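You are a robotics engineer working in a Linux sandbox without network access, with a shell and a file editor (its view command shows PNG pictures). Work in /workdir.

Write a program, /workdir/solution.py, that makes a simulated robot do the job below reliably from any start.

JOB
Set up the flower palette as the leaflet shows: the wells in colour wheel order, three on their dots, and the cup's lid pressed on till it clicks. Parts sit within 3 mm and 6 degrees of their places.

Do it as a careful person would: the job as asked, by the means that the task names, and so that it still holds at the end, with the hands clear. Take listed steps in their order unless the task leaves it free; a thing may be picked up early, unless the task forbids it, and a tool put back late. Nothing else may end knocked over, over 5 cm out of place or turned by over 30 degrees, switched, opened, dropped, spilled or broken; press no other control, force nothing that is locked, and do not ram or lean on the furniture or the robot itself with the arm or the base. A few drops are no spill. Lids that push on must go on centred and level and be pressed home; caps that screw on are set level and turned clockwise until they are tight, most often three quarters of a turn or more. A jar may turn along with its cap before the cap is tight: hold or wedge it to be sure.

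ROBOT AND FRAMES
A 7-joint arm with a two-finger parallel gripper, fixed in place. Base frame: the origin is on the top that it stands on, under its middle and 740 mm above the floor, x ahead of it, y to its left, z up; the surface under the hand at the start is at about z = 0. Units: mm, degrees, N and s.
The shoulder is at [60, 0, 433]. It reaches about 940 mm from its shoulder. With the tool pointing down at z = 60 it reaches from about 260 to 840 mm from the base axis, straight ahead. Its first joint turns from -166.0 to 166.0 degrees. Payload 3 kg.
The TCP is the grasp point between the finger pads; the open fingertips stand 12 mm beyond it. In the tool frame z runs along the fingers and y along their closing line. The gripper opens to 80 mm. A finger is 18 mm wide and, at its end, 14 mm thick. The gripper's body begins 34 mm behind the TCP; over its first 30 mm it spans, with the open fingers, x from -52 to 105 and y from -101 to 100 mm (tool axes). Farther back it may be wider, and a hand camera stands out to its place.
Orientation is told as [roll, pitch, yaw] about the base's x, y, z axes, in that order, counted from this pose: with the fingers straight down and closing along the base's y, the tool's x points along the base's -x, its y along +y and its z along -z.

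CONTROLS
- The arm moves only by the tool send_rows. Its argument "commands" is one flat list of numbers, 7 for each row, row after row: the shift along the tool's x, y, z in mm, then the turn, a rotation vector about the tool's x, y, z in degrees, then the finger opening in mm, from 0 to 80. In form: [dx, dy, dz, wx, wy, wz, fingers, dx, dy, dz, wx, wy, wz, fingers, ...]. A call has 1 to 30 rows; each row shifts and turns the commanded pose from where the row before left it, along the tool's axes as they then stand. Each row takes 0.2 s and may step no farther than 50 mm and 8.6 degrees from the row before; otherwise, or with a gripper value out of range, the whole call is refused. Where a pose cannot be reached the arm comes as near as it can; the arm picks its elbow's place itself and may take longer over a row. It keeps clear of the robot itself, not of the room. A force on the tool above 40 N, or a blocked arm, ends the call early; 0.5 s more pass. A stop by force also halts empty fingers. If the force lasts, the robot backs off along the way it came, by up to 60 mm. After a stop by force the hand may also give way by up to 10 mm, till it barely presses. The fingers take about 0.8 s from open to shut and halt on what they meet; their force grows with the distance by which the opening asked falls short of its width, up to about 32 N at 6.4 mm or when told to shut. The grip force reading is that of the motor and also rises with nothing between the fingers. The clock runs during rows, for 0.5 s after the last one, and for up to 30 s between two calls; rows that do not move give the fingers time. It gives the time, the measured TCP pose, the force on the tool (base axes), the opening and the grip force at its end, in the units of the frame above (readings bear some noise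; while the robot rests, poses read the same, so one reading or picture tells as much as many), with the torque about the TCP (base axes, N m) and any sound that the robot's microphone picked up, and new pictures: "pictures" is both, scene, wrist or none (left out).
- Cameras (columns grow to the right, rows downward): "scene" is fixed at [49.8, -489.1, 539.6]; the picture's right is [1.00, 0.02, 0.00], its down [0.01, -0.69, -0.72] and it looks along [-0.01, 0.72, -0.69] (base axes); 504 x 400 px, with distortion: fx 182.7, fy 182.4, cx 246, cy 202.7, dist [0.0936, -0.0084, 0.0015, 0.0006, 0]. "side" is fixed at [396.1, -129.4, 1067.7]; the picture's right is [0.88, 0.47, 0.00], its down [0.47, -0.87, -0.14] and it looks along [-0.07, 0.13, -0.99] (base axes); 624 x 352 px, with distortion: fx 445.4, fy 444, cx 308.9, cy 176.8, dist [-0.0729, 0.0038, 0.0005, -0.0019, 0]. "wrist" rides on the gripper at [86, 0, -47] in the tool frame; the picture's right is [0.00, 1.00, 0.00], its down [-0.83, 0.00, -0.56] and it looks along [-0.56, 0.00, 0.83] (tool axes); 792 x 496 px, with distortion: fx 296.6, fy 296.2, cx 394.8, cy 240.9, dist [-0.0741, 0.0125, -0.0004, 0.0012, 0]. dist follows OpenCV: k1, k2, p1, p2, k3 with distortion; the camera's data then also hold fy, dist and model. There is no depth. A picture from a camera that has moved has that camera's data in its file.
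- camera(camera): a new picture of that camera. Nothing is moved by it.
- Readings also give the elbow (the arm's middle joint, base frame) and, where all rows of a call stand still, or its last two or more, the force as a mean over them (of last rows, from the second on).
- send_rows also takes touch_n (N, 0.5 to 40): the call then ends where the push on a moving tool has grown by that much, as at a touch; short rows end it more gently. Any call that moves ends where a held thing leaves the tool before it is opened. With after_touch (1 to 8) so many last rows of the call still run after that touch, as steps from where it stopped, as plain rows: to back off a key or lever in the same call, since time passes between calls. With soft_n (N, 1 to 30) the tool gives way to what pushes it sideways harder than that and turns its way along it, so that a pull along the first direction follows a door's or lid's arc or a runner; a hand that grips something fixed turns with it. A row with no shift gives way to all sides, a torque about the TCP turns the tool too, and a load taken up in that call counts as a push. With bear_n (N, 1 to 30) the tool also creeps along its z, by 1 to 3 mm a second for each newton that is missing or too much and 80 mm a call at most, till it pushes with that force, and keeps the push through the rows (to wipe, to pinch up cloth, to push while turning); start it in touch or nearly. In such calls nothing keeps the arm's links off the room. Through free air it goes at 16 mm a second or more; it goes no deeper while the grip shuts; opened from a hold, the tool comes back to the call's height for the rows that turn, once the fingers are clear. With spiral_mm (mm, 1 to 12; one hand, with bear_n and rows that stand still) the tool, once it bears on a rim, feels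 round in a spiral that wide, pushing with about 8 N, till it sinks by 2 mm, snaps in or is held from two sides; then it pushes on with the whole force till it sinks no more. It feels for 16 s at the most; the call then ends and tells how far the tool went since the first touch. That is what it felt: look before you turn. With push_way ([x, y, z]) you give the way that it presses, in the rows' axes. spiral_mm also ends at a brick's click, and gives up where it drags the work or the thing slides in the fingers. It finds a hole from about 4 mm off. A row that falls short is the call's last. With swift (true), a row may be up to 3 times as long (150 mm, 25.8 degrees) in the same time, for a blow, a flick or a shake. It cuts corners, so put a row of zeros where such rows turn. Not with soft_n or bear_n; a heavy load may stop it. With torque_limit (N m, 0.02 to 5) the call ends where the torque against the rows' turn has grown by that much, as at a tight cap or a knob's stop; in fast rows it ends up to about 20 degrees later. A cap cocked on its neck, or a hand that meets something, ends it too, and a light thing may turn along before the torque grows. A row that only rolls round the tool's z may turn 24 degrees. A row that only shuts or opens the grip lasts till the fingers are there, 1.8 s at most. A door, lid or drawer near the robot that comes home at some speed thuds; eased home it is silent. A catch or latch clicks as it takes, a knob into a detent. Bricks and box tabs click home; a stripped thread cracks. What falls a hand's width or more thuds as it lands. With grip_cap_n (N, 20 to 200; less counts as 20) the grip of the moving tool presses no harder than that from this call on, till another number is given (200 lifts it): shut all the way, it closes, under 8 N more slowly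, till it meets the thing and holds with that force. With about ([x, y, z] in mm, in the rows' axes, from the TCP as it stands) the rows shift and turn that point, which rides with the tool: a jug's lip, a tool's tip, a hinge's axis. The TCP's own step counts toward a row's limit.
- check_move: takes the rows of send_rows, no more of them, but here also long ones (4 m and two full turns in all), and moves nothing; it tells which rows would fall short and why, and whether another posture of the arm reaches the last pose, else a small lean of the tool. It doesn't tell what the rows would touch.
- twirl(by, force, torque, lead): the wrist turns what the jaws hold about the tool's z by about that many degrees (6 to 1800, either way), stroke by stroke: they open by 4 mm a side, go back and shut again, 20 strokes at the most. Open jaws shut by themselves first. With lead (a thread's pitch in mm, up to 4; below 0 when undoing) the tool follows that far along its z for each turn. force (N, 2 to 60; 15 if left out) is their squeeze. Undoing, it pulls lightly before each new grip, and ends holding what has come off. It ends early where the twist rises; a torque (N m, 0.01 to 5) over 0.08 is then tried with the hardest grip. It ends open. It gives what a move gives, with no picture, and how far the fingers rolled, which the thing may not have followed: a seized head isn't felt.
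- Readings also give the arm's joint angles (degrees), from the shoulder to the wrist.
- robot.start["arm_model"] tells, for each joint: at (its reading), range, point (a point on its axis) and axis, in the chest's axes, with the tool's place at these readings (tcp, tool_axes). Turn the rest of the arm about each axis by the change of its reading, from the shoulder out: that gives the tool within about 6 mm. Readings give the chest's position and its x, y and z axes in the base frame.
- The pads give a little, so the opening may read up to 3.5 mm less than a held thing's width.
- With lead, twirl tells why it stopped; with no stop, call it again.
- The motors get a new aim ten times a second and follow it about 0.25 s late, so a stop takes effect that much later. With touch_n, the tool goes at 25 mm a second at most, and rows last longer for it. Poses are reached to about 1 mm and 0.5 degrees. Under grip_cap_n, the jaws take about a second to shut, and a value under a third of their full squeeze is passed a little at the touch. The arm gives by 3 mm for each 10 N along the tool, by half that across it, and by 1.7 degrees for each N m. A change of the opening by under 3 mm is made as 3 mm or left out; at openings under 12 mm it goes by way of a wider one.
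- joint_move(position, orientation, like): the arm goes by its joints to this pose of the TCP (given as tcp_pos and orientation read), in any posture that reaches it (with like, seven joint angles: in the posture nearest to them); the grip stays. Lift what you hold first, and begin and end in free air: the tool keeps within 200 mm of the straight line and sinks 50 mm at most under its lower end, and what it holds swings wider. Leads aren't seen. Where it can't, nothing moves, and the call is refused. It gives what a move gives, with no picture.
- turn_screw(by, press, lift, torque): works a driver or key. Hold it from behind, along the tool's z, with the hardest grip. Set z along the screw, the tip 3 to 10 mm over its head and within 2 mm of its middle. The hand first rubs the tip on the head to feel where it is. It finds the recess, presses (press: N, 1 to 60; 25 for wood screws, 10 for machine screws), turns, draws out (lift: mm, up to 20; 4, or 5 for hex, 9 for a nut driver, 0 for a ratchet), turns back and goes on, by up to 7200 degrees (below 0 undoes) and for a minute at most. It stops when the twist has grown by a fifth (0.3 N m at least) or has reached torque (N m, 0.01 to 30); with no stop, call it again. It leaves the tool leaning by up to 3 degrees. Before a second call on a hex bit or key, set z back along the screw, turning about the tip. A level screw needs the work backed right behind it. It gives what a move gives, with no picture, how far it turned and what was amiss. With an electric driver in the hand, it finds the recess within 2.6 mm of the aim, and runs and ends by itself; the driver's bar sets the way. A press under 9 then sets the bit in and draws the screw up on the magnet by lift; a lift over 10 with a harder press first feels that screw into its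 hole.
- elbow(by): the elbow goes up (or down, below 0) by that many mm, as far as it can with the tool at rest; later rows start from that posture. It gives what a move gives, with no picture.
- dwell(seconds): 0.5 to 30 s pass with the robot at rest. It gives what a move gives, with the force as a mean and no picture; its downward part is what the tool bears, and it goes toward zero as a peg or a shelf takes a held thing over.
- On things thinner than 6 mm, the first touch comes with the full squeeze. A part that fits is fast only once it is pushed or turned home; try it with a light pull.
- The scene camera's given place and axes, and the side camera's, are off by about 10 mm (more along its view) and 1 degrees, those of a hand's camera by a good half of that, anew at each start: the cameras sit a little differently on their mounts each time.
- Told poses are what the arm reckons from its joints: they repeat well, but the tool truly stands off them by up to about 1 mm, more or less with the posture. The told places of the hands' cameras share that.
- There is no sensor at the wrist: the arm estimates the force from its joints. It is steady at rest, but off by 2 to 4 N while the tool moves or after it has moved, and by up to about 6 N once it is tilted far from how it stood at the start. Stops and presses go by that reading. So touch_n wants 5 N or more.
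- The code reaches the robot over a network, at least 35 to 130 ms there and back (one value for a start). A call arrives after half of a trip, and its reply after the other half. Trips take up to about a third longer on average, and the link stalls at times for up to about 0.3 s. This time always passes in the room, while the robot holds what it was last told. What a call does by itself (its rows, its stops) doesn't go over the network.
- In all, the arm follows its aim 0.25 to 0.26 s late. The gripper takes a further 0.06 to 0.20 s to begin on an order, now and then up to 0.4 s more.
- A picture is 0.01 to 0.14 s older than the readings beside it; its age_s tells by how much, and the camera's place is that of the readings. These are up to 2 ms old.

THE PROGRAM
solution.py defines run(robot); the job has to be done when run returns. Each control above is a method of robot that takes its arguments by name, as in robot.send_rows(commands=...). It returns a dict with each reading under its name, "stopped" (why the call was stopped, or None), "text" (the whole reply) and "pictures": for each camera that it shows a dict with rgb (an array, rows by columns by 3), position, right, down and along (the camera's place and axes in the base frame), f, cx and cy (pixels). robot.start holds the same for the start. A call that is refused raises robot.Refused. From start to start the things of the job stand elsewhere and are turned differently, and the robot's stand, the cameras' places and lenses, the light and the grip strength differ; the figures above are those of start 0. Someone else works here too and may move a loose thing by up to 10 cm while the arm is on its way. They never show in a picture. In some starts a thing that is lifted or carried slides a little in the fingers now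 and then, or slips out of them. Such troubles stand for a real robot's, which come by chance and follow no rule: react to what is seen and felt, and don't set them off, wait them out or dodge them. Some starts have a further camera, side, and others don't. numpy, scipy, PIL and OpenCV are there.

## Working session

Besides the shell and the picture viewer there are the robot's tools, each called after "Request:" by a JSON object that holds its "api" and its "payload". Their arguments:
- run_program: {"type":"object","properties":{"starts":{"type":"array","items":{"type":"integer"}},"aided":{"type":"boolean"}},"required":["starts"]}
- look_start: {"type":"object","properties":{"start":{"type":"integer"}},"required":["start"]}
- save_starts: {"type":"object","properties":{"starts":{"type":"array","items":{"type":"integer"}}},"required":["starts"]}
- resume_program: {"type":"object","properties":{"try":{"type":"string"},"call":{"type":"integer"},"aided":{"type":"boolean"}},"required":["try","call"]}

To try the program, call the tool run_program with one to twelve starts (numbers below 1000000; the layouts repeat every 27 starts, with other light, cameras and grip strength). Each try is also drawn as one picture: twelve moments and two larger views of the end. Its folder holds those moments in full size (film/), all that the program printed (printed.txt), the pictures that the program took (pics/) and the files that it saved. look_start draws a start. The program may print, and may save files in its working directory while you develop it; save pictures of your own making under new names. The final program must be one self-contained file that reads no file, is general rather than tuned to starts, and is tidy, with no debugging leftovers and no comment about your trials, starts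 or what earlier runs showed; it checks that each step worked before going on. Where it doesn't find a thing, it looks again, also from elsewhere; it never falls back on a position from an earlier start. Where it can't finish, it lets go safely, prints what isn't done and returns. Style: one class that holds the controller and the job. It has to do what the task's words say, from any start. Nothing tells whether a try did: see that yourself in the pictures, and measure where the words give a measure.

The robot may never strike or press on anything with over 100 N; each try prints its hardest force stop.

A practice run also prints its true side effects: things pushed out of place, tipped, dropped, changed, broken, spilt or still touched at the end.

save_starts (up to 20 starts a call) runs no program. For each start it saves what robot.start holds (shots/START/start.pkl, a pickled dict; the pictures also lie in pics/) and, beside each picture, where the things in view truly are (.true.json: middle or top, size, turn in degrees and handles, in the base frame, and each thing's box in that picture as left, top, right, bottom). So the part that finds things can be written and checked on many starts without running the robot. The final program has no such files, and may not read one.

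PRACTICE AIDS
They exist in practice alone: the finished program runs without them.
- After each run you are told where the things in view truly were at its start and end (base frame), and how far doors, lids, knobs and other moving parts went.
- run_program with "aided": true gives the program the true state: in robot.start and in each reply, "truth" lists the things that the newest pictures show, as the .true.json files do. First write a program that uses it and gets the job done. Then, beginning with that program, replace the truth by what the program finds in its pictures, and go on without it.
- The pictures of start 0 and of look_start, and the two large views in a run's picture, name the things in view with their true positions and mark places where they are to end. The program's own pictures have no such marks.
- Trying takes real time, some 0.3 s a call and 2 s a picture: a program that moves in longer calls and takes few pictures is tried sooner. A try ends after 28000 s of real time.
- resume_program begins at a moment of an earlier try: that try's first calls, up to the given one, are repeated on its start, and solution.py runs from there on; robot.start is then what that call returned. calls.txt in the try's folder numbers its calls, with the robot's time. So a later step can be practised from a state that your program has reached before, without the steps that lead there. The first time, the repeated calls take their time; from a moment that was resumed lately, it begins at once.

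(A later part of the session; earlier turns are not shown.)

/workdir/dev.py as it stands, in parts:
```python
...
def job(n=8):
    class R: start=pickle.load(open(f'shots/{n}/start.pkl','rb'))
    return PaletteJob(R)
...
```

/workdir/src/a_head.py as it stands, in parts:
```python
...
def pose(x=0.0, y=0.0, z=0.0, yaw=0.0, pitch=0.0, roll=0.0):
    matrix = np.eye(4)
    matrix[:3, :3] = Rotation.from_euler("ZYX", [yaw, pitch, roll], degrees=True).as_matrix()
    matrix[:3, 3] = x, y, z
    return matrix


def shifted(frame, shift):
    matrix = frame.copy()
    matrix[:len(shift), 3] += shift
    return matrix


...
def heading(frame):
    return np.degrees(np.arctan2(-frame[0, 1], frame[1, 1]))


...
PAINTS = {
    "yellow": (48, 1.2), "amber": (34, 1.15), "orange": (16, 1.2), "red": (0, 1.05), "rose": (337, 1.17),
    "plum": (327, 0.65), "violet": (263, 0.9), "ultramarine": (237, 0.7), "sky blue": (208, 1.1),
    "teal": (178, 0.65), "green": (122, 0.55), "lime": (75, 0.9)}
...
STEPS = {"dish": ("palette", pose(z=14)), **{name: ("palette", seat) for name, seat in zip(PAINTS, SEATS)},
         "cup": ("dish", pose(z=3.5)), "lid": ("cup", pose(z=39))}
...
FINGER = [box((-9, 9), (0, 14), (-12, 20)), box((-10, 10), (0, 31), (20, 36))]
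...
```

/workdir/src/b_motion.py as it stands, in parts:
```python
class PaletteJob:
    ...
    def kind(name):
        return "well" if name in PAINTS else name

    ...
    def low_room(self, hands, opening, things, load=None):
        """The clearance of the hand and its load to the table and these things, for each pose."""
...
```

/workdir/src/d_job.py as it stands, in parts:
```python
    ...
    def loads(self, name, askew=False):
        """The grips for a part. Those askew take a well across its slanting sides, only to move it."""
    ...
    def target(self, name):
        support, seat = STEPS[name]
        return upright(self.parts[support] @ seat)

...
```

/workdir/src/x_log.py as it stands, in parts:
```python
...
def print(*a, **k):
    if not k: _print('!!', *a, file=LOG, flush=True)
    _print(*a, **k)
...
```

```bash
cd /workdir; cat src/d_job.py
```

```text
    # Looking about.

    def look_at(self, place, distance, yaws=range(0, 360, 40)):
        """A picture of this place from that far off, or None if the camera can't get there."""
        hands = []
        for yaw, lean in itertools.product(yaws, (10, 27)):
            hand = pose(yaw=yaw, pitch=-lean)
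            eye = place + distance * hand[:3, :3] @ (0.45, 0, 0.89)
            if not self.hidden(eye, place[None], self.stand + self.furniture, 5)[0]:
                hands.append(shifted(hand, eye - hand[:3, :3] @ CAMERA))
        return self.look() if self.go_to(hands) else None

    def furnish(self, foot):
        self.furniture = [(foot, self.solid(block)) for block in [LEAFLET] + KEEP_OUT]

    def find_palette(self):
        """Sweep round with the arm drawn in until the three dots show."""
        x, y = (self.hand()[:3, 3] - SHOULDER)[:2]
        for bearing in (np.degrees(np.arctan2(y, x)), 0, 40, -40, 20, -20, 80, -80, 120, -120):
            if self.go_to([pose(*SHOULDER[:2], yaw=bearing) @ pose(260, 0, 300, 180, -15)]):
                view = self.look()
                found = self.dots(view)
                if found:
                    self.parts["palette"] = found[0]
                    return view, found[1]
        raise RuntimeError("the palette was not found")

    def survey(self):
        """Find the palette, the camera's seat on its mount and the leaflet. Returns the views taken."""
        sightings = [self.find_palette()]
        palette = self.parts["palette"]
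        self.furnish(palette @ pose(145))
        views = ((180, 0, 280), (180, 130, 240), (110, 0, 230), (180, -130, 240), (250, 0, 230),
                 (150, 90, 300), (210, -90, 300), (180, 0, 200), (180, 0, 330))
        for turn, aside, distance in views:
            place, yaws = placed(palette, np.array([0, aside, 14])), heading(palette) + turn + np.array([-15, 0, 15])
            view = self.look_at(place, distance, yaws) if len(sightings) < 6 else None
            found = view and self.dots(view)
            if found:
                sightings.append((view, found[1]))
        self.calibrate(sightings)
        views = [view for view, _ in sightings]
        floor = np.concatenate([self.colours(view, self.parts["palette"], circle(35), 14) for view in views])
        self.white = np.median(floor / floor.mean(1, keepdims=True), 0)
        self.furnish(self.leaflet_foot(views))
        return views

    def scan(self, view, names):
        """Note those of the parts that are not yet known and show in this picture."""
        for name in names:
            frame = None if name in self.parts else self.spot(view, name)
            if frame is not None:
                self.parts[name] = frame

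    def search(self, names, last_seen=None):
        """Look at one place after another till these parts are known, round where they were last seen first."""
        grid = box((0, -220, -440), (300, -300, 100, -100, 500, -500), (20,))
        places = placed(self.parts["palette"], grid[np.argsort(np.hypot(3 * grid[:, 0], np.abs(grid[:, 1]) - 300))])
        if last_seen is not None:
            places = np.r_[level(last_seen[:2, 3] + np.r_[[(0, 0)], circle(90, 4)], 20), places]
        for index, place in enumerate(places):
            if all(name in self.parts for name in names):
                break
            view = self.look_at(place, 260, np.arange(0, 360, 60) + 25 * index)
            if view:
                self.scan(view, names)

    def measure(self, view, name):
        """Renew a part's pose from a picture, and that of all that sits on the palette with the palette's."""
        old = self.parts[name]
        new, quality = self.match(view, name, upright(old), (3, 3, 2, 3, 0.5, 0.5))
        if not quality:
            new = self.spot(view, name)
        if new is not None:
            for moved in {name} | (self.home if name == "palette" else set()):
                self.parts[moved] = new @ np.linalg.inv(old) @ self.parts[moved]
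        return new is not None

    def measure_grip(self, view):
        """Renew the held part's pose in the hand; a big slide counts only if it suits the picture better."""
        name, known, best = self.held.name, self.hand() @ self.held.grip, 0.0
        squash = np.diag([1, min(self.reply["grip_width"] / 16.9, 1) if name == "lid" else 1, 1, 1])
        for spread in ((0.6, 0.6, 0.05, 0.4, 0.1, 0.1), (2, 1, 2, 1.5, 3, 0.5), (5, 3, 4, 10, 8, 3)):
            frame, quality = self.match(view, name, known @ squash, spread)
            frame = known @ np.linalg.inv(known @ squash) @ frame
            if quality > best + 0.03 and (not best or differ(frame, self.hand() @ self.held.grip, 2, 3)):
                best, self.held.grip = quality, np.linalg.inv(self.hand()) @ frame

    # Planning. A load is a part as it sits in the hand; a way leads the hand to it and back.

    def loads(self, name, askew=False):
        """The grips for a part. Those askew take a well across its slanting sides, only to move it."""
        height, width, release = HOLDS[self.kind(name)][:3]
        if name not in PAINTS:
            turns, leans = (0,), (0,) if name == "lid" else (0, 20)
        elif askew:
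            turns, leans = [turn + flip for turn in (0, 25, -25, 45, -45, 70, -70, 90) for flip in (0, 180)], (0, 30, -25)
        else:
            turns, leans = (0, 180), (0, 12, -10, 24, -16, 35)
        for turn, lean in itertools.product(turns, leans):
            sine, cosine = np.sin(np.radians(lean)), np.cos(np.radians(lean))
            hand = pose(yaw=turn) @ pose(-7 * sine, 0, height + 12 * cosine + 9 * abs(sine), pitch=-lean)
            load = SimpleNamespace(name=name, width=width, opening=width + 16, release=release, cost=1.5 * abs(lean))
            if name in PAINTS and turn % 180:
                load.width = np.ptp(PETAL @ hand[:2, 1])
                load.opening = load.release = load.width + 14
                load.cost += 60
            elif name in PAINTS:
                hand = shifted(hand, (8.5,))
                if name in self.parts and not differ(self.parts[name], self.target(name), 10, 15):
                    load.opening = release + 2
            load.grip = np.linalg.inv(hand)
            yield load

    def target(self, name):
        support, seat = STEPS[name]
        return upright(self.parts[support] @ seat)

    def turned(self, name, frame):
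        """The poses that are as good as this one for the part."""
        return [frame] if name in PAINTS else [frame @ pose(yaw=yaw) for yaw in range(0, 360, 30)]

    def way_to(self, load, frame, opening, spare=-2.0):
        """How the hand gets to a part at this pose, with the postures it may begin from, or None."""
        hand = frame @ np.linalg.inv(load.grip)
        above = shifted(hand, (0, 0, HOLDS[self.kind(load.name)].rise))
        room = self.hand_room(np.linspace(hand, above, 3), opening, load).min()
        things = self.things(load.name)
        if room < spare or self.low_room(np.linspace(hand, above, 3), opening, things).min() < min(spare, 0.3):
            return None
        ways, limits = self.stand[0][1]
        away = ways[(ways[:, :2] @ hand[:2, 3] - limits - 1000 * np.abs(ways[:, 2])).argmax(), :2]
        low, low_cost = self.postures(hand, 0)
        for back, up in ((0, 28), (25, 28), (50, 28), (0, 60), (80, 28), (50, 5), (90, 5)) if len(low) else ():
            hover = shifted(above, (*back * away, up))
            path = np.linspace(above, hover, 5)[1:]
            eye, top = placed(hover, CAMERA), frame[None, :3, 3] + (0, 0, 20)
            if (self.hand_room(path, opening, load).min() > spare and self.low_room(path, opening, things, load).min() > 3
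                    and not self.hidden(eye, top, self.stand[:1], 4)[0]):
                high, high_cost = self.postures(hover, 9 + 2 * min(len(self.failed), 4))
                if len(high):
                    break
        else:
            return None
        change = np.abs(high[:, None] - low).max(2)
        cost = np.where(change < 30, low_cost + change, np.inf).min(1, initial=np.inf) + 0.5 * high_cost
        cost += 6 * max(12 - room, 0) + 0.2 * back
        best = np.argsort(cost)[:min(np.isfinite(cost).sum(), 80)]
        if not len(best):
            return None
        return SimpleNamespace(frame=frame, hand=hand, above=above, hover=hover, joints=high[best], cost=cost[best])

    def ways_to(self, load, frames, opening, spare=-2.0):
        return [way for way in (self.way_to(load, frame, opening, spare) for frame in frames) if way]

    def plan(self, name, sources, targets, askew=False):
        """The best grip and way to take a part from one of the sources to one of the targets, or None."""
        best = None
        for load in self.loads(name, askew):
            if best and load.cost + 40 > best.cost:
                continue
            takes = self.ways_to(load, sources, load.opening, 1.0)
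            puts = self.ways_to(load, targets, load.release, 1.5) if takes else []
            for take, put in itertools.product(takes, puts):
                onward = (put.cost + 0.25 * np.abs(take.joints[:, None] - put.joints).sum(2)).min(1)
                cost = load.cost + take.cost + onward + 0.25 * np.abs(take.joints - self.joints()).sum(1)
                if not best or cost.min() < best.cost:
                    best = SimpleNamespace(cost=cost.min(), load=load, take=take, onward=onward, targets=targets)
        return best

    def spare_places(self, name):
        """Poses for a part where parts stood before."""
        radius = np.abs(BODIES[self.kind(name)][0][:, :2]).max()
        free = [spot for spot in self.spots if self.gaps(spot[:3, 3] + (0, 0, 5), self.things(name)) > radius + 8]
        return [spot @ pose(yaw=yaw) for spot in free[:2] + free[2:][-1:] for yaw in range(0, 360, 45)]

    def plan_step(self, name):
        """Plan to put a part in its place, or else first where it stands level and can be taken better."""
        sources, targets = self.turned(name, upright(self.parts[name])), self.turned(name, self.target(name))
        cocked = not differ(sources[0], targets[0], 15, 180)
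        direct = None if cocked else self.plan(name, sources, targets)
        if direct:
            return direct
        loads = [load for load in self.loads(name) if self.ways_to(load, targets, load.release, 1.5)][:3]
        places = [place for place in self.spare_places(name)
                  if any(self.way_to(load, place, load.opening, 15) for load in loads)]
        return self.plan(name, sources, places[:6], askew=True)

    # Handling.

    def arrive(self, ways, onward=0.0):
        """Travel to the start of the handiest way that the arm can follow to its end, and return that way."""
        for _ in range(4):
            options = []
            for way in ways:
                cost = way.cost + onward + 0.25 * np.abs(way.joints - self.joints()).sum(1)
                cost += sum(300 * (np.abs(way.joints - failed).max(1) < 20) for failed in self.failed)
                options.append((cost.min(), way.joints[cost.argmin()], way))
            if not options:
                break
            _, joints, way = min(options, key=lambda option: option[0])
            if self.travel(joints) and self.reachable(way.above, way.hand):
                return way
            self.failed.append(joints)
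        raise RuntimeError("the arm can't get there")

    def go_back(self):
        way, self.way_back = self.way_back, []
        if way:
            self.glide(*way, step=12)

    def lose(self, name):
        """Drop what is known of a part that is not where it was, and search for it."""
        self.go_back()
        last_seen = self.parts[name]
        if name == "palette":
            view = self.look_at(last_seen[:3, 3], 300)
            return view and self.measure(view, name)
        del self.parts[name]
        self.home.discard(name)
        self.search([name], last_seen)

    def take(self, plan):
        """Pick a part up as planned."""
        load, way, name = plan.load, plan.take, plan.load.name
        self.parts[name] = way.frame
        self.fingers(load.opening)
        self.arrive([way], plan.onward)
        for near in (False, True):
            if not self.measure(self.look(), name) and not near:
                self.lose(name)
                raise RuntimeError("it was not where it had been")
            if name not in PAINTS:
                self.parts[name] = pose(*self.parts[name][:3, 3], heading(way.frame))
            frame = upright(self.parts[name])
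            fresh = None if differ(frame, way.frame, 15, 12) else self.way_to(load, frame, load.opening)
            if not fresh:
                raise RuntimeError("it stands differently than it seemed")
            way = fresh
            if not near:
                self.way_back = [way.hover]
                self.glide(way.above, step=12)
        self.way_back = [way.above, way.hover]
        self.glide(way.above, step=12)
        if not self.glide(way.hand, step=4, touch=7):
            if self.hand()[2, 3] > way.hand[2, 3] + 5:
                self.failed.append(self.joints())
                raise RuntimeError("the fingers met something above it")
            self.glide(shifted(self.aim, (0, 0, 1.5)))
        self.fingers(0)
        if not 0.55 * load.width < self.reply["grip_width"] < load.width + 6:
            self.fingers(load.opening)
            raise RuntimeError("the fingers missed it")
        load.grip = shifted(load.grip, placed(np.linalg.inv(self.hand()), way.hand[:3, 3]) * (1, 0, 1))
        load.width, self.held = self.reply["grip_width"], load
        self.measure_grip(self.look())
        self.spots.append(way.frame)
        self.go_back()

    def put(self, targets):
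        """Set the held part down at one of these poses; if that is its place, by sight of what it goes on."""
        load, name = self.held, self.held.name
        support, final = STEPS[name][0], not differ(upright(targets[0]), self.target(name), 1, 180)
        way = self.arrive(self.ways_to(load, targets, load.release))
        for near in (False, True):
            view = self.look()
            self.measure_grip(view)
            frame = way.frame
            if final:
                if not self.measure(view, support) and not near:
                    self.lose(support)
                    raise RuntimeError(f"the {support} was not where it had been")
                frame = self.target(name) if name in PAINTS else pose(*self.target(name)[:3, 3], heading(frame))
            fresh = self.way_to(load, frame, load.release)
            if not fresh or differ(fresh.hand, way.hand, 15, 12):
                raise RuntimeError("the way to its place has changed")
            way = fresh
            if not near:
                self.way_back = [way.hover]
                self.glide(way.above, step=12)
        self.way_back = [way.above, way.hover]
        self.insert(way.hand, final)
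        if final and name == "lid":
            self.press()
        self.release()
        self.go_back()
        return final

    def insert(self, goal, final):
        """Lower the held part till it bears. Where it stops on the rim of its seat, try a little aside."""
        clear = 5 + HOLDS[self.kind(self.held.name)].depth * final
        self.glide(shifted(goal, (0, 0, self.aim[2, 3] - goal[2, 3])))
        if not self.glide(shifted(goal, (0, 0, clear)), step=4, touch=9):
            raise RuntimeError("something is in the way at its place")
        goal, rim = shifted(goal, 0.6 * (self.aim - self.hand())[:2, 3]), 0
        for aside in np.r_[[(0, 0)], circle(1.6, 6), [(0, 0)], circle(3, 10)]:
            if rim:
                self.glide(shifted(self.aim, (0, 0, 4)), shifted(goal, (*aside, rim + 4)))
            touched = not self.glide(shifted(goal, (*aside, -3.5)), step=1.5, touch=6)
            short = self.hand()[2, 3] - goal[2, 3]
            if not final or not touched or short < max(3.3, rim - 3.5):
                return
            rim = max(rim, short)
        raise RuntimeError("it doesn't go into its seat")

    def press(self):
        """Press the lid on till it clicks."""
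        for force in (20, 28, 33):
            self.glide(shifted(self.aim, (0, 0, -18)), step=1, touch=force)
            if self.clicked:
                return
        raise RuntimeError("it didn't click")

    def release(self):
        load, self.held = self.held, None
        self.parts[load.name] = self.hand() @ load.grip
        self.fingers(load.release)

    def sits(self, view, name):
        """Whether the picture shows the part sitting in its place."""
        if not view or not self.measure(view, "palette") or not self.measure(view, name):
            return False
        miss = np.linalg.inv(self.target(name)) @ self.parts[name]
        return np.hypot(*miss[:2, 3]) < 2.5 and abs(miss[2, 3]) < 2.5 and (name not in PAINTS or abs(heading(miss)) < 4.5)

    def confirm(self, view, name):
        """Note whether the part is in its place, with a second look from elsewhere if it seems not to be."""
        if name == "lid" and self.clicked or self.sits(view, name) or self.sits(
                self.look_at(self.target(name)[:3, 3] + (0, 0, 20), 160), name):
            self.home.add(name)
        else:
            self.home.discard(name)

    def review(self):
        """Look the palette over for parts that have left their places."""
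        view = self.look_at(self.parts["palette"][:3, 3], 260)
        if not view or not self.measure(view, "palette"):
            return
        doubtful = [name for name in STEPS if name in self.home and not self.sits(view, name)]
        for name in doubtful:
            if name != "cup" or not self.clicked:
                self.confirm(None, name)

    def set_aside(self):
        if self.held:
            self.put(self.spare_places(self.held.name))

    def install(self, name):
        """Bring a part to its place, starting afresh whenever a step doesn't work."""
        self.failed = []
        for _ in range(7):
            try:
                self.set_aside()
                if name not in self.parts:
                    self.search([name])
                if name in self.home or name not in self.parts or STEPS[name][0] not in self.home | {"palette"}:
                    return
                plan = self.plan_step(name)
                if not plan:
                    return print(f"{name}: the hand has no way to take it to its place")
                self.take(plan)
                if self.put(plan.targets):
                    self.confirm(self.look(), name)
                else:
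                    self.measure(self.look(), name)
            except RuntimeError as trouble:
                print(f"{name}: {trouble}")
                self.go_back()

    # Making room: the hand can't reach seats that lie close to the robot's stand.

    def in_reach(self, palette, name, spare):
        """Whether a well could be put on the palette at this pose, after those that come before it."""
        before = list(STEPS)[:list(STEPS).index(name)]
        parts, self.parts = self.parts, {"palette": palette, **{other: palette @ STEPS[other][1] for other in before}}
        found = any(self.way_to(load, self.target(name), load.release, spare) for load in self.loads(name))
        self.parts = parts
        return found

    def best_shift(self, views):
        """The least shift of the palette over bare table that brings all its seats within reach."""
        palette, names = self.parts["palette"], list(PAINTS)
        shifts = [shift for size in (10, 18, 26, 34, 41) for shift in circle(size, 24)]
        for spare, options in ((3.5, [np.zeros(2)]), (12, shifts), (7, shifts), (3, shifts)):
            for shift in options:
                moved = shifted(palette, shift)
                rim = placed(moved, level(circle(133, 48), 0))
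                rim = rim[np.linalg.norm(rim - palette[:3, 3], axis=1) > 141]
                if len(rim) and (self.bare(views, rim).mean() < 0.9 or self.gaps(rim, self.furniture).min() < 4):
                    continue
                worst = next((name for name in names if not self.in_reach(moved, name, spare)), None)
                if worst is None:
                    return shift
                names.insert(0, names.pop(names.index(worst)))
        return np.zeros(2)

    def make_room(self, views):
        """Slide the palette a little away from the stand if need be, with the fingertips in its ring."""
        goal = self.parts["palette"][:2, 3] + self.best_shift(views)
        for _ in range(2):
            centre = self.parts["palette"][:2, 3]
            distance = np.linalg.norm(goal - centre)
            if distance < 4:
                return
            end = goal + 42 * (goal - centre) / distance
            self.fingers(0)
            hands = [pose(*centre, 90, yaw) for yaw in range(0, 360, 30)
                     if self.hand_room([pose(*place, 27, yaw) for place in (centre, end)], 0).min() > 8]
            if not self.go_to(hands) or not self.measure(self.look(), "palette"):
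                return
            self.glide(shifted(self.aim, (0, 0, -52)), step=12)
            if not self.glide(shifted(self.aim, (0, 0, self.parts["palette"][2, 3] - 9.3)), step=1.2, touch=6):
                self.glide(shifted(self.aim, (0, 0, 1.5)))
            self.glide(shifted(self.aim, 33 * (goal - centre) / distance), step=8)
            self.glide(shifted(self.aim, end - self.aim[:2, 3]), step=2)
            back = shifted(self.aim, -10 * (goal - centre) / distance)
            self.glide(back, shifted(back, (0, 0, 65)), step=12)
            self.parts["palette"] = shifted(self.parts["palette"], goal - centre)
            self.measure(self.look(), "palette")

    def let_go(self):
        """Leave nothing in the hand, and the hand clear of the work."""
        try:
            self.go_back()
            self.set_aside()
        except RuntimeError as trouble:
            print(trouble)
        if self.held:
            for _ in range(4):
                if not self.glide(shifted(self.aim, (0, 0, -55)), step=2, touch=6):
                    break
            self.release()
            self.glide(shifted(self.aim, (0, 0, 60)), step=12)

    def work(self):
        try:
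            views = self.survey()
            for view in reversed(views):
                self.scan(view, STEPS)
            self.search(STEPS)
            self.make_room(views)
            for names in (["dish", *PAINTS], STEPS, STEPS):
                if not self.home.issuperset(names):
                    for name in names:
                        self.install(name)
                    self.review()
        except (RuntimeError, self.robot.Refused) as trouble:
            print(trouble)
        self.let_go()
        missing = [name for name in STEPS if name not in self.home]
        print("Not in place: " + ", ".join(missing) if missing else "The palette is set up.")


def run(robot):
    PaletteJob(robot).work()
```

```bash
cd /workdir; cat src/x_log.py; cat sm.sh; cat ed.py; cat t26.py; cat t23.py; cat mock.py; ls runs | tail -20
```

```text
# ---- dev logging ----
import time, traceback
LOG = open("log.txt", "w")
NAMES = {'dish': 'round mixing dish', 'cup': 'dipper cup', 'lid': 'dipper lid', 'palette': 'palette base', **{n: n + ' well' for n in PAINTS}}
def fm(v, d=1): return '[' + ' '.join('%.*f' % (d, x) for x in np.ravel(v)) + ']'
def six(T): return fm(np.r_[T[:3, 3], Rotation.from_matrix(T[:3, :3]).as_euler('ZYX', degrees=True)])
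class Spy:
    def __init__(s, r): s.r = r; s.start = r.start; s.Refused = r.Refused; s.n = 0; s.truth = {}; s.note(r.start)
    def note(s, o): s.truth.update({t['name']: t for t in o.get('truth') or []})
    def __getattr__(s, k):
        def call(**a):
            s.n += 1
            try: o = getattr(s.r, k)(**a)
            except s.Refused as e:
                print(s.n, k, 'REFUSED', fm(a.get('position', 0), 0), fm(a.get('like', 0), 0), e, file=LOG, flush=True); raise
            s.note(o)
            if 'heard' in o['text']: print('HEARD', {x: o[x] for x in o if 'hear' in x or 'sound' in x}, file=LOG)
            if k == 'check_move':
                if 'fall short' in o['text']: print(s.n, 'check', o['text'][:300].replace('\n', ' '), file=LOG)
                return o
            extra = [l for l in o['text'].split('\n') if l.startswith(('heard', 'felt', 'spiral', 'it '))]
            if 'bear_n' in a: extra = [l for l in o['text'].split('\n') if ': [' not in l][3:]
            opt = {x: y for x, y in a.items() if x not in ('commands', 'position', 'orientation', 'like') and y != 'none'}
            print(' ', s.n, k[0], 't%.1f' % o['t'], fm(o['tcp_pos']), 'F', fm(o['wrist_force'], 0), 'w%.1f' % o['grip_width'], 'q', fm(o['joint angles'], 0), opt or '', (o['stopped'] or '').replace('the force on the tool changed by as much as was asked', 'touch').split('; the comm')[0][:200], extra or '', file=LOG, flush=True)
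            return o
        return call
ONLY = None
class Dev(PaletteJob):
    def install(s, name):
        if not ONLY or name in ONLY: super().install(name)
    def log(s, *a): print(*a, file=LOG, flush=True)
    def match(s, view, name, guess, spread):
        frame, q = super().match(view, name, guess, spread)
        if spread[3] != 6:
            t = s.robot.truth.get(NAMES[name]); e = ''
            if t: e = 'tilt %d ' % t['tilt'] + 'err ' + fm(np.r_[frame[:2, 3] - t['centre'][:2], frame[2, 3] - t['foot_top_z'][0], wrapped(heading(frame) - t['yaw'] - 90) * (name in PAINTS or name == 'palette')])
            s.log('    match', name, 'q%.2f' % q, 'd', six(np.linalg.inv(guess) @ frame), e)
        return frame, q
    states = []
    def look(s):
        v = super().look(); import copy
        s.states.append(copy.deepcopy(dict(n=s.robot.n, told=v.told, parts=s.parts, held=s.held and vars(s.held), reply={k: s.reply[k] for k in ('tcp_pos', 'orientation', 'grip_width', 'joint angles')}, mount=s.mount, white=s.white, foot=s.furniture and s.furniture[0][0], truth=s.robot.truth, home=s.home, caller=traceback.extract_stack()[-2].name)))
        return v
    def spot(s, view, name):
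        f = super().spot(view, name)
        if f is not None: s.log('    spot', name, six(f))
        return f
    def calibrate(s, x):
        super().calibrate(x); s.log('CAL', len(x), fm(s.mount, 2), six(s.parts['palette']))
    def furnish(s, f): super().furnish(f); s.log('FOOT', six(np.linalg.inv(s.parts['palette']) @ f), fm(s.white, 2))
    def best_shift(s, v): x = super().best_shift(v); s.log('SHIFT', fm(x)); return x
    def plan_step(s, name):
        t = time.process_time(); p = super().plan_step(name); p and s.log('PLAN', name, six(np.linalg.inv(p.load.grip)), 'cost %.0f' % p.cost, 'via' if differ(p.targets[0], s.target(name), 1, 180) else '', '%.1fs' % (time.process_time() - t)); return p
    def measure_grip(s, v):
        super().measure_grip(v); t = s.robot.truth.get(NAMES[s.held.name])
        s.log('    grip', six(np.linalg.inv(s.held.grip)), t and 'true-in-hand ' + fm(placed(np.linalg.inv(s.hand()), np.array(t['centre']))) + ' tilt %d' % t['tilt'])
    def insert(s, goal, *a):
        s.log('    goal', fm(goal[:3, 3]))
        try: super().insert(goal, *a)
        finally: s.log('INSERT', s.held and s.held.name, six(np.linalg.inv(upright(goal)) @ shifted(upright(goal), s.hand()[:3, 3] - goal[:3, 3])))
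    def sits(s, v, name):
        r = super().sits(v, name); s.log('HOME', name, r, six(np.linalg.inv(s.target(name)) @ s.parts[name]) if name in s.parts else None); return r
_print = print
def print(*a, **k):
    if not k: _print('!!', *a, file=LOG, flush=True)
    _print(*a, **k)
def run(robot):
    j = Dev(Spy(robot))
    try: j.work()
    except Exception: print(traceback.format_exc()[-900:])
    import pickle; pickle.dump(j.states, open('states.pkl', 'wb'))
    print('t', j.reply['t'], 'calls', j.robot.n)
#!/bin/sh
# compact summary of a run's log
python3 - "$@" <<'P'
import sys,re
for r in sys.argv[1:]:
    print('==',r); cur=''; taps=0
    for l in open(f'runs/{r}/log.txt'):
        l=l.rstrip()
        if l.startswith('PLAN'):
            if cur: print(cur)
            m=re.match(r'PLAN (.*) \[(.*)\] cost (\d+) (via)?',l); v=m[2].split(); cur=f'{m[1]}({v[3][:-2]},{v[4][:-2]}) c{m[3]} {m[4] or ""}'; taps=0
        elif "'touch_n': 6" in l: taps+=1
        elif l.startswith('INSERT'): cur+=' ins['+' '.join(l.split('[')[1].split()[:3])+']'+(f' TAPS{taps}' if taps>1 else '')
        elif l.startswith('HOME'):
            if 'False' in l: cur+=' NOT('+l[5:].replace(' False','')+')'
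        elif 'REFUSED' in l: cur+=' R'
        elif ' check ' in l: cur+=' CHK'
        elif l.startswith('HEARD'): cur+=' '+l.split("'")[3]
        elif l.startswith('!!'): cur+=' '+l
        elif l.startswith(('SHIFT','CAL')): print(l)
        elif 'passed its limit' in l or 'out of reach' in l or 'blocked' in l: cur+=' <'+l.split()[0]+' '+l.split('stopped in')[-1][:70]+'>'
    print(cur)
P
def sub(f,a,b,n=1):
    s=open(f).read(); assert s.count(a)>=1,(f,a); open(f,'w').write(s.replace(a,b,n))
B='src/b_motion.py'; C='src/c_vision.py'; D='src/d_job.py'; A='src/a_head.py'; X='src/x_log.py'
exec(open('t23.py').read().split("if __name__")[0])
np.set_printoptions(suppress=True,linewidth=170,precision=1)
run=sys.argv[1]; name=sys.argv[2]; prev=sys.argv[3]
S,P=states(run)
i=next(i for i,s in enumerate(S) if prev in s['home'])-1
j,v=restore(run,S,P,i); j.home.add(prev); print(S[i]['n'],j.parts[name][:3,3],heading(j.parts[name]),j.target(name)[:3,3])
j.spots=[]
for l in j.loads(name):
    H=np.linalg.inv(l.grip); t=j.way_to(l,upright(j.parts[name]),l.opening,1.0); p=j.way_to(l,j.target(name),l.release,1.5)
    def why(frame,op):
        hand=frame@np.linalg.inv(l.grip); ab=shifted(hand,(0,0,25)); L=np.linspace(hand,ab,3)
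        return '%.1f %.1f %d'%(j.hand_room(L,op,l).min(),j.low_room(L,op,j.things(name)).min(),len(j.postures(hand,0)[0]))
    print('%.0f %.0f'%(heading(H),np.degrees(np.arcsin(H[2,0]))),bool(t),why(upright(j.parts[name]),l.opening),'|',bool(p),why(j.target(name),l.release))
exec(open('dev.py').read())
import os
def states(run):
    S=pickle.load(open(f'runs/{run}/states.pkl','rb'))
    P=sorted(glob.glob(f'runs/{run}/pics/*_wrist.png'))[1:]
    return S,[p[:-4] for p in P]
def restore(run,S,P,i):
    j=job(int(run.split('start')[1])%27); s=S[i]
    j.reply=dict(j.reply,**s['reply']); j.mount=s['mount']; j.white=s['white']; j.parts=s['parts']; j.home=s['home']
    j.held=SimpleNamespace(**s['held']) if s['held'] else None
    if s['foot'] is not None and len(s['foot']): j.furnish(s['foot'])
    return j,j.view(load(P[i]))
def crop(j,v,p,r=45,size=400):
    c=j.project(v,np.array(p,float)[None])[0]; d=np.linalg.norm(j.eye(v)[:3,3]-p); R=int(r*296/d)
    im=np.exp(v.log)-12; M=np.array([[size/2/R,0,size/2-c[0]*size/2/R],[0,size/2/R,size/2-c[1]*size/2/R]])
    im=cv2.warpAffine(im,M,(size,size),flags=cv2.INTER_CUBIC); return np.clip((im/np.percentile(im,99))**.6*255,0,255).astype(np.uint8)
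if __name__=='__main__':
    run='014_start3'; S,P=states(run); print(len(S),len(P)); ims=[]
    for i in range(len(S)-6,len(S)):
        j,v=restore(run,S,P,i); t=S[i]['truth']['dipper lid']; print(S[i]['n'],t); ims.append(crop(j,v,t['centre']))
    sheet(ims,3)
import os; os.environ['OMP_NUM_THREADS']=os.environ['OPENBLAS_NUM_THREADS']='1'
exec(open('dev.py').read())
from lay import truth
N={'dish':'round mixing dish','cup':'dipper cup','lid':'dipper lid','palette':'palette base',**{n:n+' well' for n in PAINTS}}
class Rob:
    class Refused(Exception): pass
    def __init__(s,n):
        s.start=pickle.load(open(f'shots/{n}/start.pkl','rb')); T=truth(n)
        s.T={k:pose(*T[v]['centre'][:2],T[v]['foot_top_z'][0],T[v]['yaw']+90) for k,v in N.items()}; s.P0=s.T['palette'].copy()
        s.q=np.array(s.start['joint angles'],float); s.w=80; s.held=None; s.t=0; s.calls=0; s.pics=0; s.notes=[]
    def rep(s,stopped=None):
        s.calls+=1
        if s.held: s.T[s.held]=s.H@s.G
        return dict(tcp_pos=s.H[:3,3].copy(),orientation=Rotation.from_matrix((s.H@pose(yaw=180))[:3,:3]).as_euler('xyz',degrees=True),grip_width=s.w,stopped=stopped,text='',heard='snap' if s.held=='lid' and stopped else None,t=s.t,**{'joint angles':s.q})
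    def follow(s,c):
        H,q=s.H.copy(),s.q
        for r in np.reshape(c,(-1,7)):
            if np.abs(r[:6]).max()<1e-9: continue
            D=np.eye(4); D[:3,3]=r[:3]*(1,-1,-1); D[:3,:3]=Rotation.from_rotvec(r[3:6]*(1,-1,-1),degrees=True).as_matrix(); H=H@D
            if np.abs(r[:3]).max()<5: continue
            J=s.j.solve(H)
            if len(J): J=J[s.j.arm_room(s.j.frames(J))>-3]
            if not len(J) or np.abs(J-q).max(1).min()>25: return H,None
            q=J[np.abs(J-q).max(1).argmin()]
        return H,q
    def check_move(s,commands): s.calls+=1; return dict(text='ok' if s.follow(commands)[1] is not None else 'fall short')
    def send_rows(s,commands,pictures=None,touch_n=None,**k):
        assert 0<len(commands)<=210,len(commands)
        H0=s.H; s.H,q=s.follow(commands); s.t+=.2*len(commands)/7+.5; stop=None
        if q is None: s.notes.append('unreach')
        else: s.q=q
        w=commands[-1]
        if w==0 and s.w>0 and not s.held:
            n=min(s.T,key=lambda n:np.linalg.norm(s.T[n][:3,3]+(0,0,s.j.kind(n) in HOLDS and HOLDS[s.j.kind(n)][0]+12 or 500)-s.H[:3,3]))
            if np.linalg.norm(s.T[n][:2,3]-s.H[:2,3])<20 and s.H[2,3]<60: s.held=n; s.G=np.linalg.inv(s.H)@s.T[n]; s.w=HOLDS[s.j.kind(n)][1]
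            else: s.w=0
        elif w>0:
            if s.held:
                s.T[s.held]=upright(s.T[s.held]); s.held=None
            s.w=w
        if s.held and touch_n:
            tg=s.j.target(s.held); c=(s.H@s.G)[:3,3]; z=tg[2,3] if np.linalg.norm(c[:2]-tg[:2,3])<5 else 4
            if c[2]<z: s.H=shifted(s.H,(0,0,z-c[2])); stop="on the row's line"
        if s.w==0 and s.H[2,3]<32 and np.linalg.norm(s.H[:2,3]-s.T['palette'][:2,3])>42:
            d=s.H[:2,3]-s.T['palette'][:2,3]; s.T['palette']=shifted(s.T['palette'],d*(1-42/np.linalg.norm(d))); s.notes.append('shift%.0f'%np.linalg.norm(s.T['palette'][:2,3]-s.P0[:2,3]))
        return s.rep(stop)
    def joint_move(s,position,orientation,like):
        s.t+=.8+np.abs(s.q-like).max()/43; s.q=np.array(like); s.H=s.j.frames(s.q[None])[0,-1]; return s.rep()
class M(PaletteJob):
    def view(s,p): return None
    def look(s):
        s.robot.pics+=1; s.robot.t+=.7; v=PaletteJob.view(s,dict(s.robot.start['pictures']['wrist'],rgb=np.zeros((496,792,3),np.uint8)))
        c=np.eye(4); c[:3,:3]=np.array([[0,1,0],[-.8290,0,-.5592],[-.5592,0,.8290]]).T; c[:3,3]=86,0,-47; v.told=s.hand()@np.diag([1,-1,-1,1.])@c; return v
    def sees(s,v,p,name,far=450):
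        e=s.eye(v); return s.inside(v,s.project(v,p),12)&(placed(np.linalg.inv(e),p)[:,2]>0)&~s.hidden(e[:3,3],p,s.covers(v,name),3)&(np.linalg.norm(p-e[:3,3],axis=1)<far)
    def dots(s,v): return (s.robot.T['palette'],None) if s.sees(v,placed(s.robot.T['palette'],DOT_PLACES),'palette',700).all() else None
    def calibrate(s,x): s.robot.notes.append('cal%d'%len(x)); s.parts['palette']=s.robot.T['palette']
    def colours(s,*a): return np.ones((3,3))
    def leaflet_foot(s,v): return s.robot.P0@pose(FOOT)
    def bare(s,v,p): L=placed(np.linalg.inv(s.robot.P0),p); return (np.abs(L[:,1])<162)
    def spot(s,v,name):
        T=s.robot.T[name]
        if name=='palette': return T if s.sees(v,placed(T,level(circle(100),19)),name).sum()>3 else None
        return T if s.sees(v,T[None,:3,3]+(0,0,20),name)[0] else None
    def measure_grip(s,v): pass
    def match(s,v,name,guess,spread):
        T=s.robot.T[name]
        if name not in PAINTS and name!='palette': T=T@pose(yaw=heading(np.linalg.inv(T)@guess))
        return T,.7
    def plan_step(s,name):
        p=super().plan_step(name)
        if not p: return p
        H=np.linalg.inv(p.load.grip)
        if len(p.targets)>1 and name in PAINTS or differ(p.targets[0],s.target(name),1,180): s.robot.notes.append(f'{name}:via({heading(H):.0f},{np.degrees(np.arcsin(H[2,0])):.0f})')
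        return p
FOOT=160
if __name__=='__main__':
  for n in map(int,sys.argv[1:]):
    r=Rob(n); j=M(r); r.j=j; r.H=j.hand(); t=time.time(); print('==',n,flush=True)
    j.work(); print('  t',int(r.t),'calls',r.calls,'pics',r.pics,'cpu',int(time.time()-t),r.notes,flush=True)
006_start8
007_start35
008_start1
009_start1
010_start35
011_start8
012_start8
013_start8
014_start0
014_start19
014_start3
015_start19
016_start19
017_start19
018_start1
018_start19
018_start8
019_start1
019_start19
019_start8
```

```bash
cd /workdir; cat dev.py; cat > t27.py <<'E'
exec(open('dev.py').read())
np.set_printoptions(suppress=True,linewidth=170,precision=1)
j=job(8)
P=pose(500,0,0,0)
j.parts={'palette':P,**{n:P@STEPS[n][1] for n in ['dish',*PAINTS]}}
name='red'
del j.parts[name]
for l in j.loads(name):
    H=np.linalg.inv(l.grip); hand=j.target(name)@H; L=np.linspace(hand,shifted(hand,(0,0,25)),6)
    out=[]
    for op in (37,39):
      out.append([round(j.low_room(L,op,[(j.parts[n],b) for b in j.bodies[j.kind(n)]]).min(),1) for n in ('palette','dish','orange','rose')])
    print('%.0f %.0f'%(heading(H),np.degrees(np.arcsin(H[2,0]))),H[:3,3],out)
E
python3 t27.py; ./sm.sh 019_start19 019_start8 019_start1
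```

```text
import json,glob,pickle,time,sys
exec(''.join(open(f).read() for f in sorted(glob.glob('src/[a-d]_[hmvj]*.py'))))
def load(p):
    d=json.load(open(p+'.json')); d['rgb']=cv2.imread(p+'.png')[...,::-1].copy(); return d
def job(n=8):
    class R: start=pickle.load(open(f'shots/{n}/start.pkl','rb'))
    return PaletteJob(R)
def at(j,p,width=80):
    """view of a saved picture; sets the job's hand pose from the camera's"""
    v=j.view(load(p)); c=np.eye(4); c[:3,:3]=np.array([[0,1,0],[-.8290,0,-.5592],[-.5592,0,.8290]]).T; c[:3,3]=86,0,-47
    h=v.told@np.linalg.inv(c)@np.diag([1,-1,-1,1.])
    j.reply=dict(j.reply,tcp_pos=h[:3,3],orientation=Rotation.from_matrix((h@pose(yaw=180))[:3,:3]).as_euler('xyz',degrees=True),grip_width=width); return v
def draw(j,view,kind,T,size=(600,480),covers=None):
    e=j.edges[kind]; eye=j.eye(view)[:3,3]; te=placed(np.linalg.inv(T),eye)-e[:,0]; e=e[((te*e[:,2]).sum(1)>0)!=((te*e[:,3]).sum(1)>0)]
    P=placed(T,np.linspace(e[:,0],e[:,1],5,axis=1)[:,[1,3]])
    if covers: P=P[~j.hidden(eye,P.mean(1),covers,1.5)]
    px=j.project(view,P); lo=np.clip(px.reshape(-1,2).min(0)-15,0,(700,400)).astype(int); hi=np.maximum((px.reshape(-1,2).max(0)+15).astype(int),lo+30)
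    im=np.exp(view.log[lo[1]:hi[1],lo[0]:hi[0]])-12; Z=min(size[0]/im.shape[1],size[1]/im.shape[0]); im=cv2.resize(np.clip(im*230/np.percentile(im,99),0,255).astype(np.uint8),None,fx=Z,fy=Z,interpolation=cv2.INTER_CUBIC)
    for p in px: cv2.line(im,*[tuple((((q-lo+.5)*Z-.5)*16).astype(int)) for q in p],(255,0,255),1,cv2.LINE_AA,4)
    out=np.zeros((size[1],size[0],3),np.uint8); out[:im.shape[0],:im.shape[1]]=im[:size[1],:size[0]]; return out
def sheet(ims,cols,name='m1'):
    ims=ims+[ims[0]*0]*(-len(ims)%cols); cv2.imwrite(f'pics/{name}.png',np.vstack([np.hstack(ims[i:i+cols]) for i in range(0,len(ims),cols)])[...,::-1])
-0 0 [ 8.5  0.  19.5] [[np.float64(2.5), np.float64(21.5), np.float64(2.6), np.float64(2.6)], [np.float64(2.5), np.float64(21.5), np.float64(1.7), np.float64(1.7)]]
-0 12 [ 7.   0.  21.1] [[np.float64(2.5), np.float64(21.5), np.float64(2.4), np.float64(2.4)], [np.float64(2.5), np.float64(21.5), np.float64(1.5), np.float64(1.5)]]
-0 -10 [ 9.7  0.  20.9] [[np.float64(2.5), np.float64(21.5), np.float64(2.2), np.float64(2.2)], [np.float64(2.5), np.float64(21.5), np.float64(1.4), np.float64(1.4)]]
-0 24 [ 5.7  0.  22.1] [[np.float64(2.5), np.float64(19.7), np.float64(2.1), np.float64(2.1)], [np.float64(2.5), np.float64(19.7), np.float64(1.5), np.float64(1.5)]]
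-0 -16 [10.4  0.  21.5] [[np.float64(2.5), np.float64(21.5), np.float64(2.1), np.float64(2.1)], [np.float64(2.5), np.float64(21.5), np.float64(1.2), np.float64(1.2)]]
-0 35 [ 4.5  0.  22.5] [[np.float64(2.5), np.float64(6.8), np.float64(0.6), np.float64(0.6)], [np.float64(2.5), np.float64(6.8), np.float64(0.6), np.float64(0.6)]]
180 0 [ 8.5 -0.  19.5] [[np.float64(2.5), np.float64(21.5), np.float64(2.6), np.float64(2.6)], [np.float64(2.5), np.float64(21.5), np.float64(1.7), np.float64(1.7)]]
180 12 [10.  -0.  21.1] [[np.float64(2.5), np.float64(21.5), np.float64(2.2), np.float64(2.2)], [np.float64(2.5), np.float64(21.5), np.float64(1.3), np.float64(1.3)]]
180 -10 [ 7.3  0.  20.9] [[np.float64(2.5), np.float64(21.5), np.float64(2.4), np.float64(2.4)], [np.float64(2.5), np.float64(21.5), np.float64(1.5), np.float64(1.5)]]
180 24 [11.3 -0.  22.1] [[np.float64(2.5), np.float64(21.5), np.float64(2.0), np.float64(2.0)], [np.float64(2.5), np.float64(21.5), np.float64(1.1), np.float64(1.1)]]
180 -16 [ 6.6  0.  21.5] [[np.float64(2.5), np.float64(20.8), np.float64(2.4), np.float64(2.4)], [np.float64(2.5), np.float64(20.8), np.float64(1.5), np.float64(1.5)]]
180 35 [12.5 -0.  22.5] [[np.float64(2.5), np.float64(21.5), np.float64(2.0), np.float64(2.0)], [np.float64(2.5), np.float64(21.5), np.float64(1.1), np.float64(1.1)]]
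== 019_start19
CAL 6 [-1.33 0.17 -15.83 -0.09 -0.46 -0.45] [220.2 -193.9 -0.0 -42.5 0.0 0.0]
SHIFT [18.4 -18.4]
dish(0,-20) c143  !! dish: it stands differently than it seemed
dish(0,-20) c88  ins[0.1 -0.4 0.5]
yellow(180,0) c148  ins[-0.6 -0.1 0.2]
amber(180,10) c256  ins[-1.3 -0.2 2.2]
orange(180,0) c250  ins[-0.5 0.3 0.8]
red(180,0) c87  ins[-0.1 -0.3 0.6]
rose(180,0) c274  ins[0.2 0.2 0.6] !! plum: the hand has no way to take it to its place
violet(0,-35) c311  ins[0.0 -0.1 0.4] !! ultramarine: the hand has no way to take it to its place
sky blue(180,-12) c229  ins[-0.0 -0.0 1.4]
teal(0,10) c221  ins[-0.6 -0.1 3.2]
green(0,0) c275  ins[-0.0 0.1 3.2]
lime(180,10) c223  ins[-0.6 0.0 3.0]
plum(0,-35) c346  ins[0.2 -0.5 1.0]
ultramarine(0,-35) c342  ins[-0.1 0.3 0.4]
cup(0,-20) c137  ins[-0.7 0.1 0.1]
lid(0,0) c212  ins[0.1 0.1 1.0] snap NOT(amber [2.6 0.3 -1.3 -1.2 -0.7 0.1]) NOT(red [1.7 0.4 -2.5 0.8 -0.7 -0.1]) NOT(cup [-0.2 0.5 0.3 -0.2 -0.1 0.2]) NOT(amber [2.6 0.3 -1.3 -1.2 -0.7 0.1]) NOT(red [1.7 0.4 -2.5 0.8 -0.6 -0.4]) !! The palette is set up. !! t 542.4 calls 402
== 019_start8
CAL 6 [-5.77 -0.38 -2.33 0.46 -0.33 -0.45] [296.1 25.1 -0.1 -3.2 0.0 0.0]
SHIFT [0.0 0.0]
dish(0,-20) c160  ins[-0.1 0.4 0.4]
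yellow(180,0) c101  ins[-0.1 -0.0 0.8]
amber(180,0) c145  ins[-0.1 0.2 0.9]
orange(0,0) c179  ins[-0.1 0.3 2.6]
red(180,0) c262  ins[0.0 0.0 0.9] !! rose: the hand has no way to take it to its place
plum(0,-35) c446  ins[0.6 -0.1 2.6]
violet(180,16) c471  R ins[0.5 -0.2 3.3] !! ultramarine: the hand has no way to take it to its place
sky blue(0,-24) c396  ins[-0.0 -0.1 0.7]
teal(180,-24) c215  ins[-0.1 0.1 0.4]
green(155,-30) c233 via ins[-0.2 -0.1 -0.1]
green(180,0) c118  ins[-0.3 0.1 3.1]
lime(180,0) c103  ins[-0.0 0.4 0.7]
rose(0,-35) c382  ins[-0.6 0.2 0.6]
ultramarine(0,-35) c415  ins[-0.2 -0.2 0.3]
cup(0,-20) c195  ins[-0.5 -0.1 -0.0]
lid(0,0) c230  !! lid: it stands differently than it seemed
lid(0,0) c200  R ins[-0.4 -0.3 2.1] snap NOT(cup [0.1 -0.1 -0.4 -0.1 -0.5 0.0]) !! The palette is set up. !! t 569.2 calls 438
== 019_start1
CAL 6 [-3.89 4.52 13.46 -0.42 0.18 0.47] [280.8 320.4 -0.1 -0.1 0.0 0.0]
SHIFT [0.0 0.0]
dish(0,0) c127  ins[0.4 -0.4 -0.9]
yellow(180,0) c139  ins[-0.8 0.2 1.9]
amber(0,0) c301  !! amber: the amber slipped out of the fingers
amber(0,0) c250  ins[-0.2 1.0 0.6]
orange(0,0) c189  ins[-0.6 -0.3 3.0]
red(0,-12) c189  ins[0.0 -0.1 0.5]
rose(0,-12) c199  ins[-0.2 0.4 1.1]
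plum(180,0) c239  ins[0.2 0.3 1.2]
violet(0,0) c361  R !! violet: the way to its place has changed ins[-0.1 -0.4 -0.4]
violet(0,0) c125  ins[-0.3 -0.4 0.1]
ultramarine(180,0) c164  ins[-0.2 0.5 1.0]
sky blue(0,0) c156  ins[0.2 0.2 2.5]
teal(180,-35) c275  !! teal: it stands differently than it seemed
teal(180,-35) c216  ins[-0.6 -0.1 1.7]
green(0,0) c106  ins[-0.0 0.1 0.0]
lime(180,0) c151  ins[-0.2 -0.2 1.5] NOT(yellow [2.6 3.7 -0.8 2.5 -0.6 -0.1]) NOT(amber [2.2 -4.2 -0.8 -1.9 -0.7 -0.1]) NOT(orange [0.2 4.5 0.9 1.8 -0.3 0.4]) NOT(red [0.6 -3.7 1.6 -3.8 0.1 0.9]) NOT(rose [0.4 -4.5 1.1 -3.8 -0.2 0.9]) NOT(plum [1.7 3.0 -1.6 2.8 -0.0 -0.5]) NOT(violet [1.4 2.2 -0.1 2.6 -0.1 -0.9]) NOT(green [2.9 0.4 -1.3 -0.1 -0.7 0.2]) NOT(yellow [2.6 3.7 -0.8 2.5 -0.6 -0.1]) NOT(amber [2.2 -4.2 -0.8 -1.9 -0.5 -0.1]) NOT(orange [0.2 4.5 0.9 1.8 -0.2 0.5]) NOT(red [0.6 -3.7 1.6 -3.8 0.2 1.1]) NOT(rose [0.4 -4.5 1.0 -3.8 0.0 1.6]) NOT(plum [1.7 3.0 -1.6 2.8 0.4 -0.3]) NOT(violet [1.4 2.2 -0.1 2.6 0.4 -0.7]) NOT(green [2.9 0.3 -1.3 -0.1 -1.1 -0.2])
cup(0,-20) c143  !! cup: the cup slipped out of the fingers
cup(0,-20) c106  ins[-0.8 -0.1 0.6]
lid(0,0) c86  ins[0.4 0.1 0.2] snap NOT(amber [-0.3 -0.0 2.7 0.3 0.3 -0.1]) NOT(cup [0.2 0.2 0.6 -120.2 0.2 -0.0]) NOT(amber [-0.3 -0.1 2.7 0.3 0.2 -0.0]) !! The palette is set up. !! t 647.0 calls 494
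```

```bash
cd /workdir; cat > t27.py <<'E'
exec(open('dev.py').read())
np.set_printoptions(suppress=True,linewidth=170,precision=1)
j=job(8)
def fine(corners):
    pairs = [(corners[i], corners[i | bit]) for i in range(8) for bit in (1, 2, 4) if not i & bit]
    return np.concatenate([np.linspace(a, b, 40) for a, b in pairs])
j.finger_skin=np.concatenate([fine(b) for b in FINGER])
P=pose(500,0,0,0)
j.parts={'palette':P,**{n:P@STEPS[n][1] for n in ['dish',*PAINTS]}}
name='red'
del j.parts[name]
for k,c in ((-7,8.5),(-3,8.5),(0,8.5),(0,9)):
 print(k,c)
 for turn in (0,180):
  row=[]
  for lean in (-16,0,12,24,30,35,40):
    sine, cosine = np.sin(np.radians(lean)), np.cos(np.radians(lean))
    H = shifted(pose(yaw=turn) @ pose(k * sine, 0, 7.5 + 12 * cosine + 9 * abs(sine), pitch=-lean),(c,))
    hand=j.target(name)@H; L=np.linspace(hand,shifted(hand,(0,0,25)),26)
    row.append('%d:%.1f/%.1f'%(lean,*[j.low_room(L,op,[(j.parts[n],b) for n in ns for b in j.bodies[j.kind(n)]]).min() for op,ns in ((37,['orange']),(37,['dish']))]))
  print('  ',turn,*row)
E
python3 t27.py
```

```text
-7 8.5
   0 -16:2.1/21.5 0:2.6/21.5 12:1.9/21.5 24:1.2/19.7 30:0.8/12.8 35:0.5/6.8 40:0.1/0.9
   180 -16:1.7/20.8 0:2.6/21.5 12:2.2/21.5 24:2.0/21.5 30:2.0/21.5 35:2.0/21.5 40:2.1/21.5
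-3 8.5
   0 -16:1.5/21.5 0:2.6/21.5 12:2.3/21.5 24:2.0/19.7 30:1.8/12.9 35:1.5/7.7 40:1.2/3.2
   180 -16:2.1/20.8 0:2.6/21.5 12:1.8/21.5 24:1.2/21.5 30:1.0/21.5 35:0.8/21.5 40:0.8/21.5
0 8.5
   0 -16:1.1/21.5 0:2.6/21.5 12:2.6/21.5 24:2.4/20.4 30:2.3/14.0 35:2.2/8.9 40:2.0/5.2
   180 -16:2.5/20.8 0:2.6/21.5 12:1.5/21.5 24:0.6/21.5 30:0.2/21.5 35:-0.0/21.5 40:-0.2/21.5
0 9
   0 -16:1.4/21.5 0:2.9/21.5 12:2.8/21.5 24:2.7/20.7 30:2.6/14.4 35:2.4/9.3 40:2.2/5.7
   180 -16:2.8/20.8 0:2.9/21.5 12:1.7/21.5 24:0.8/21.5 30:0.5/21.5 35:0.2/21.5 40:0.1/21.5
```

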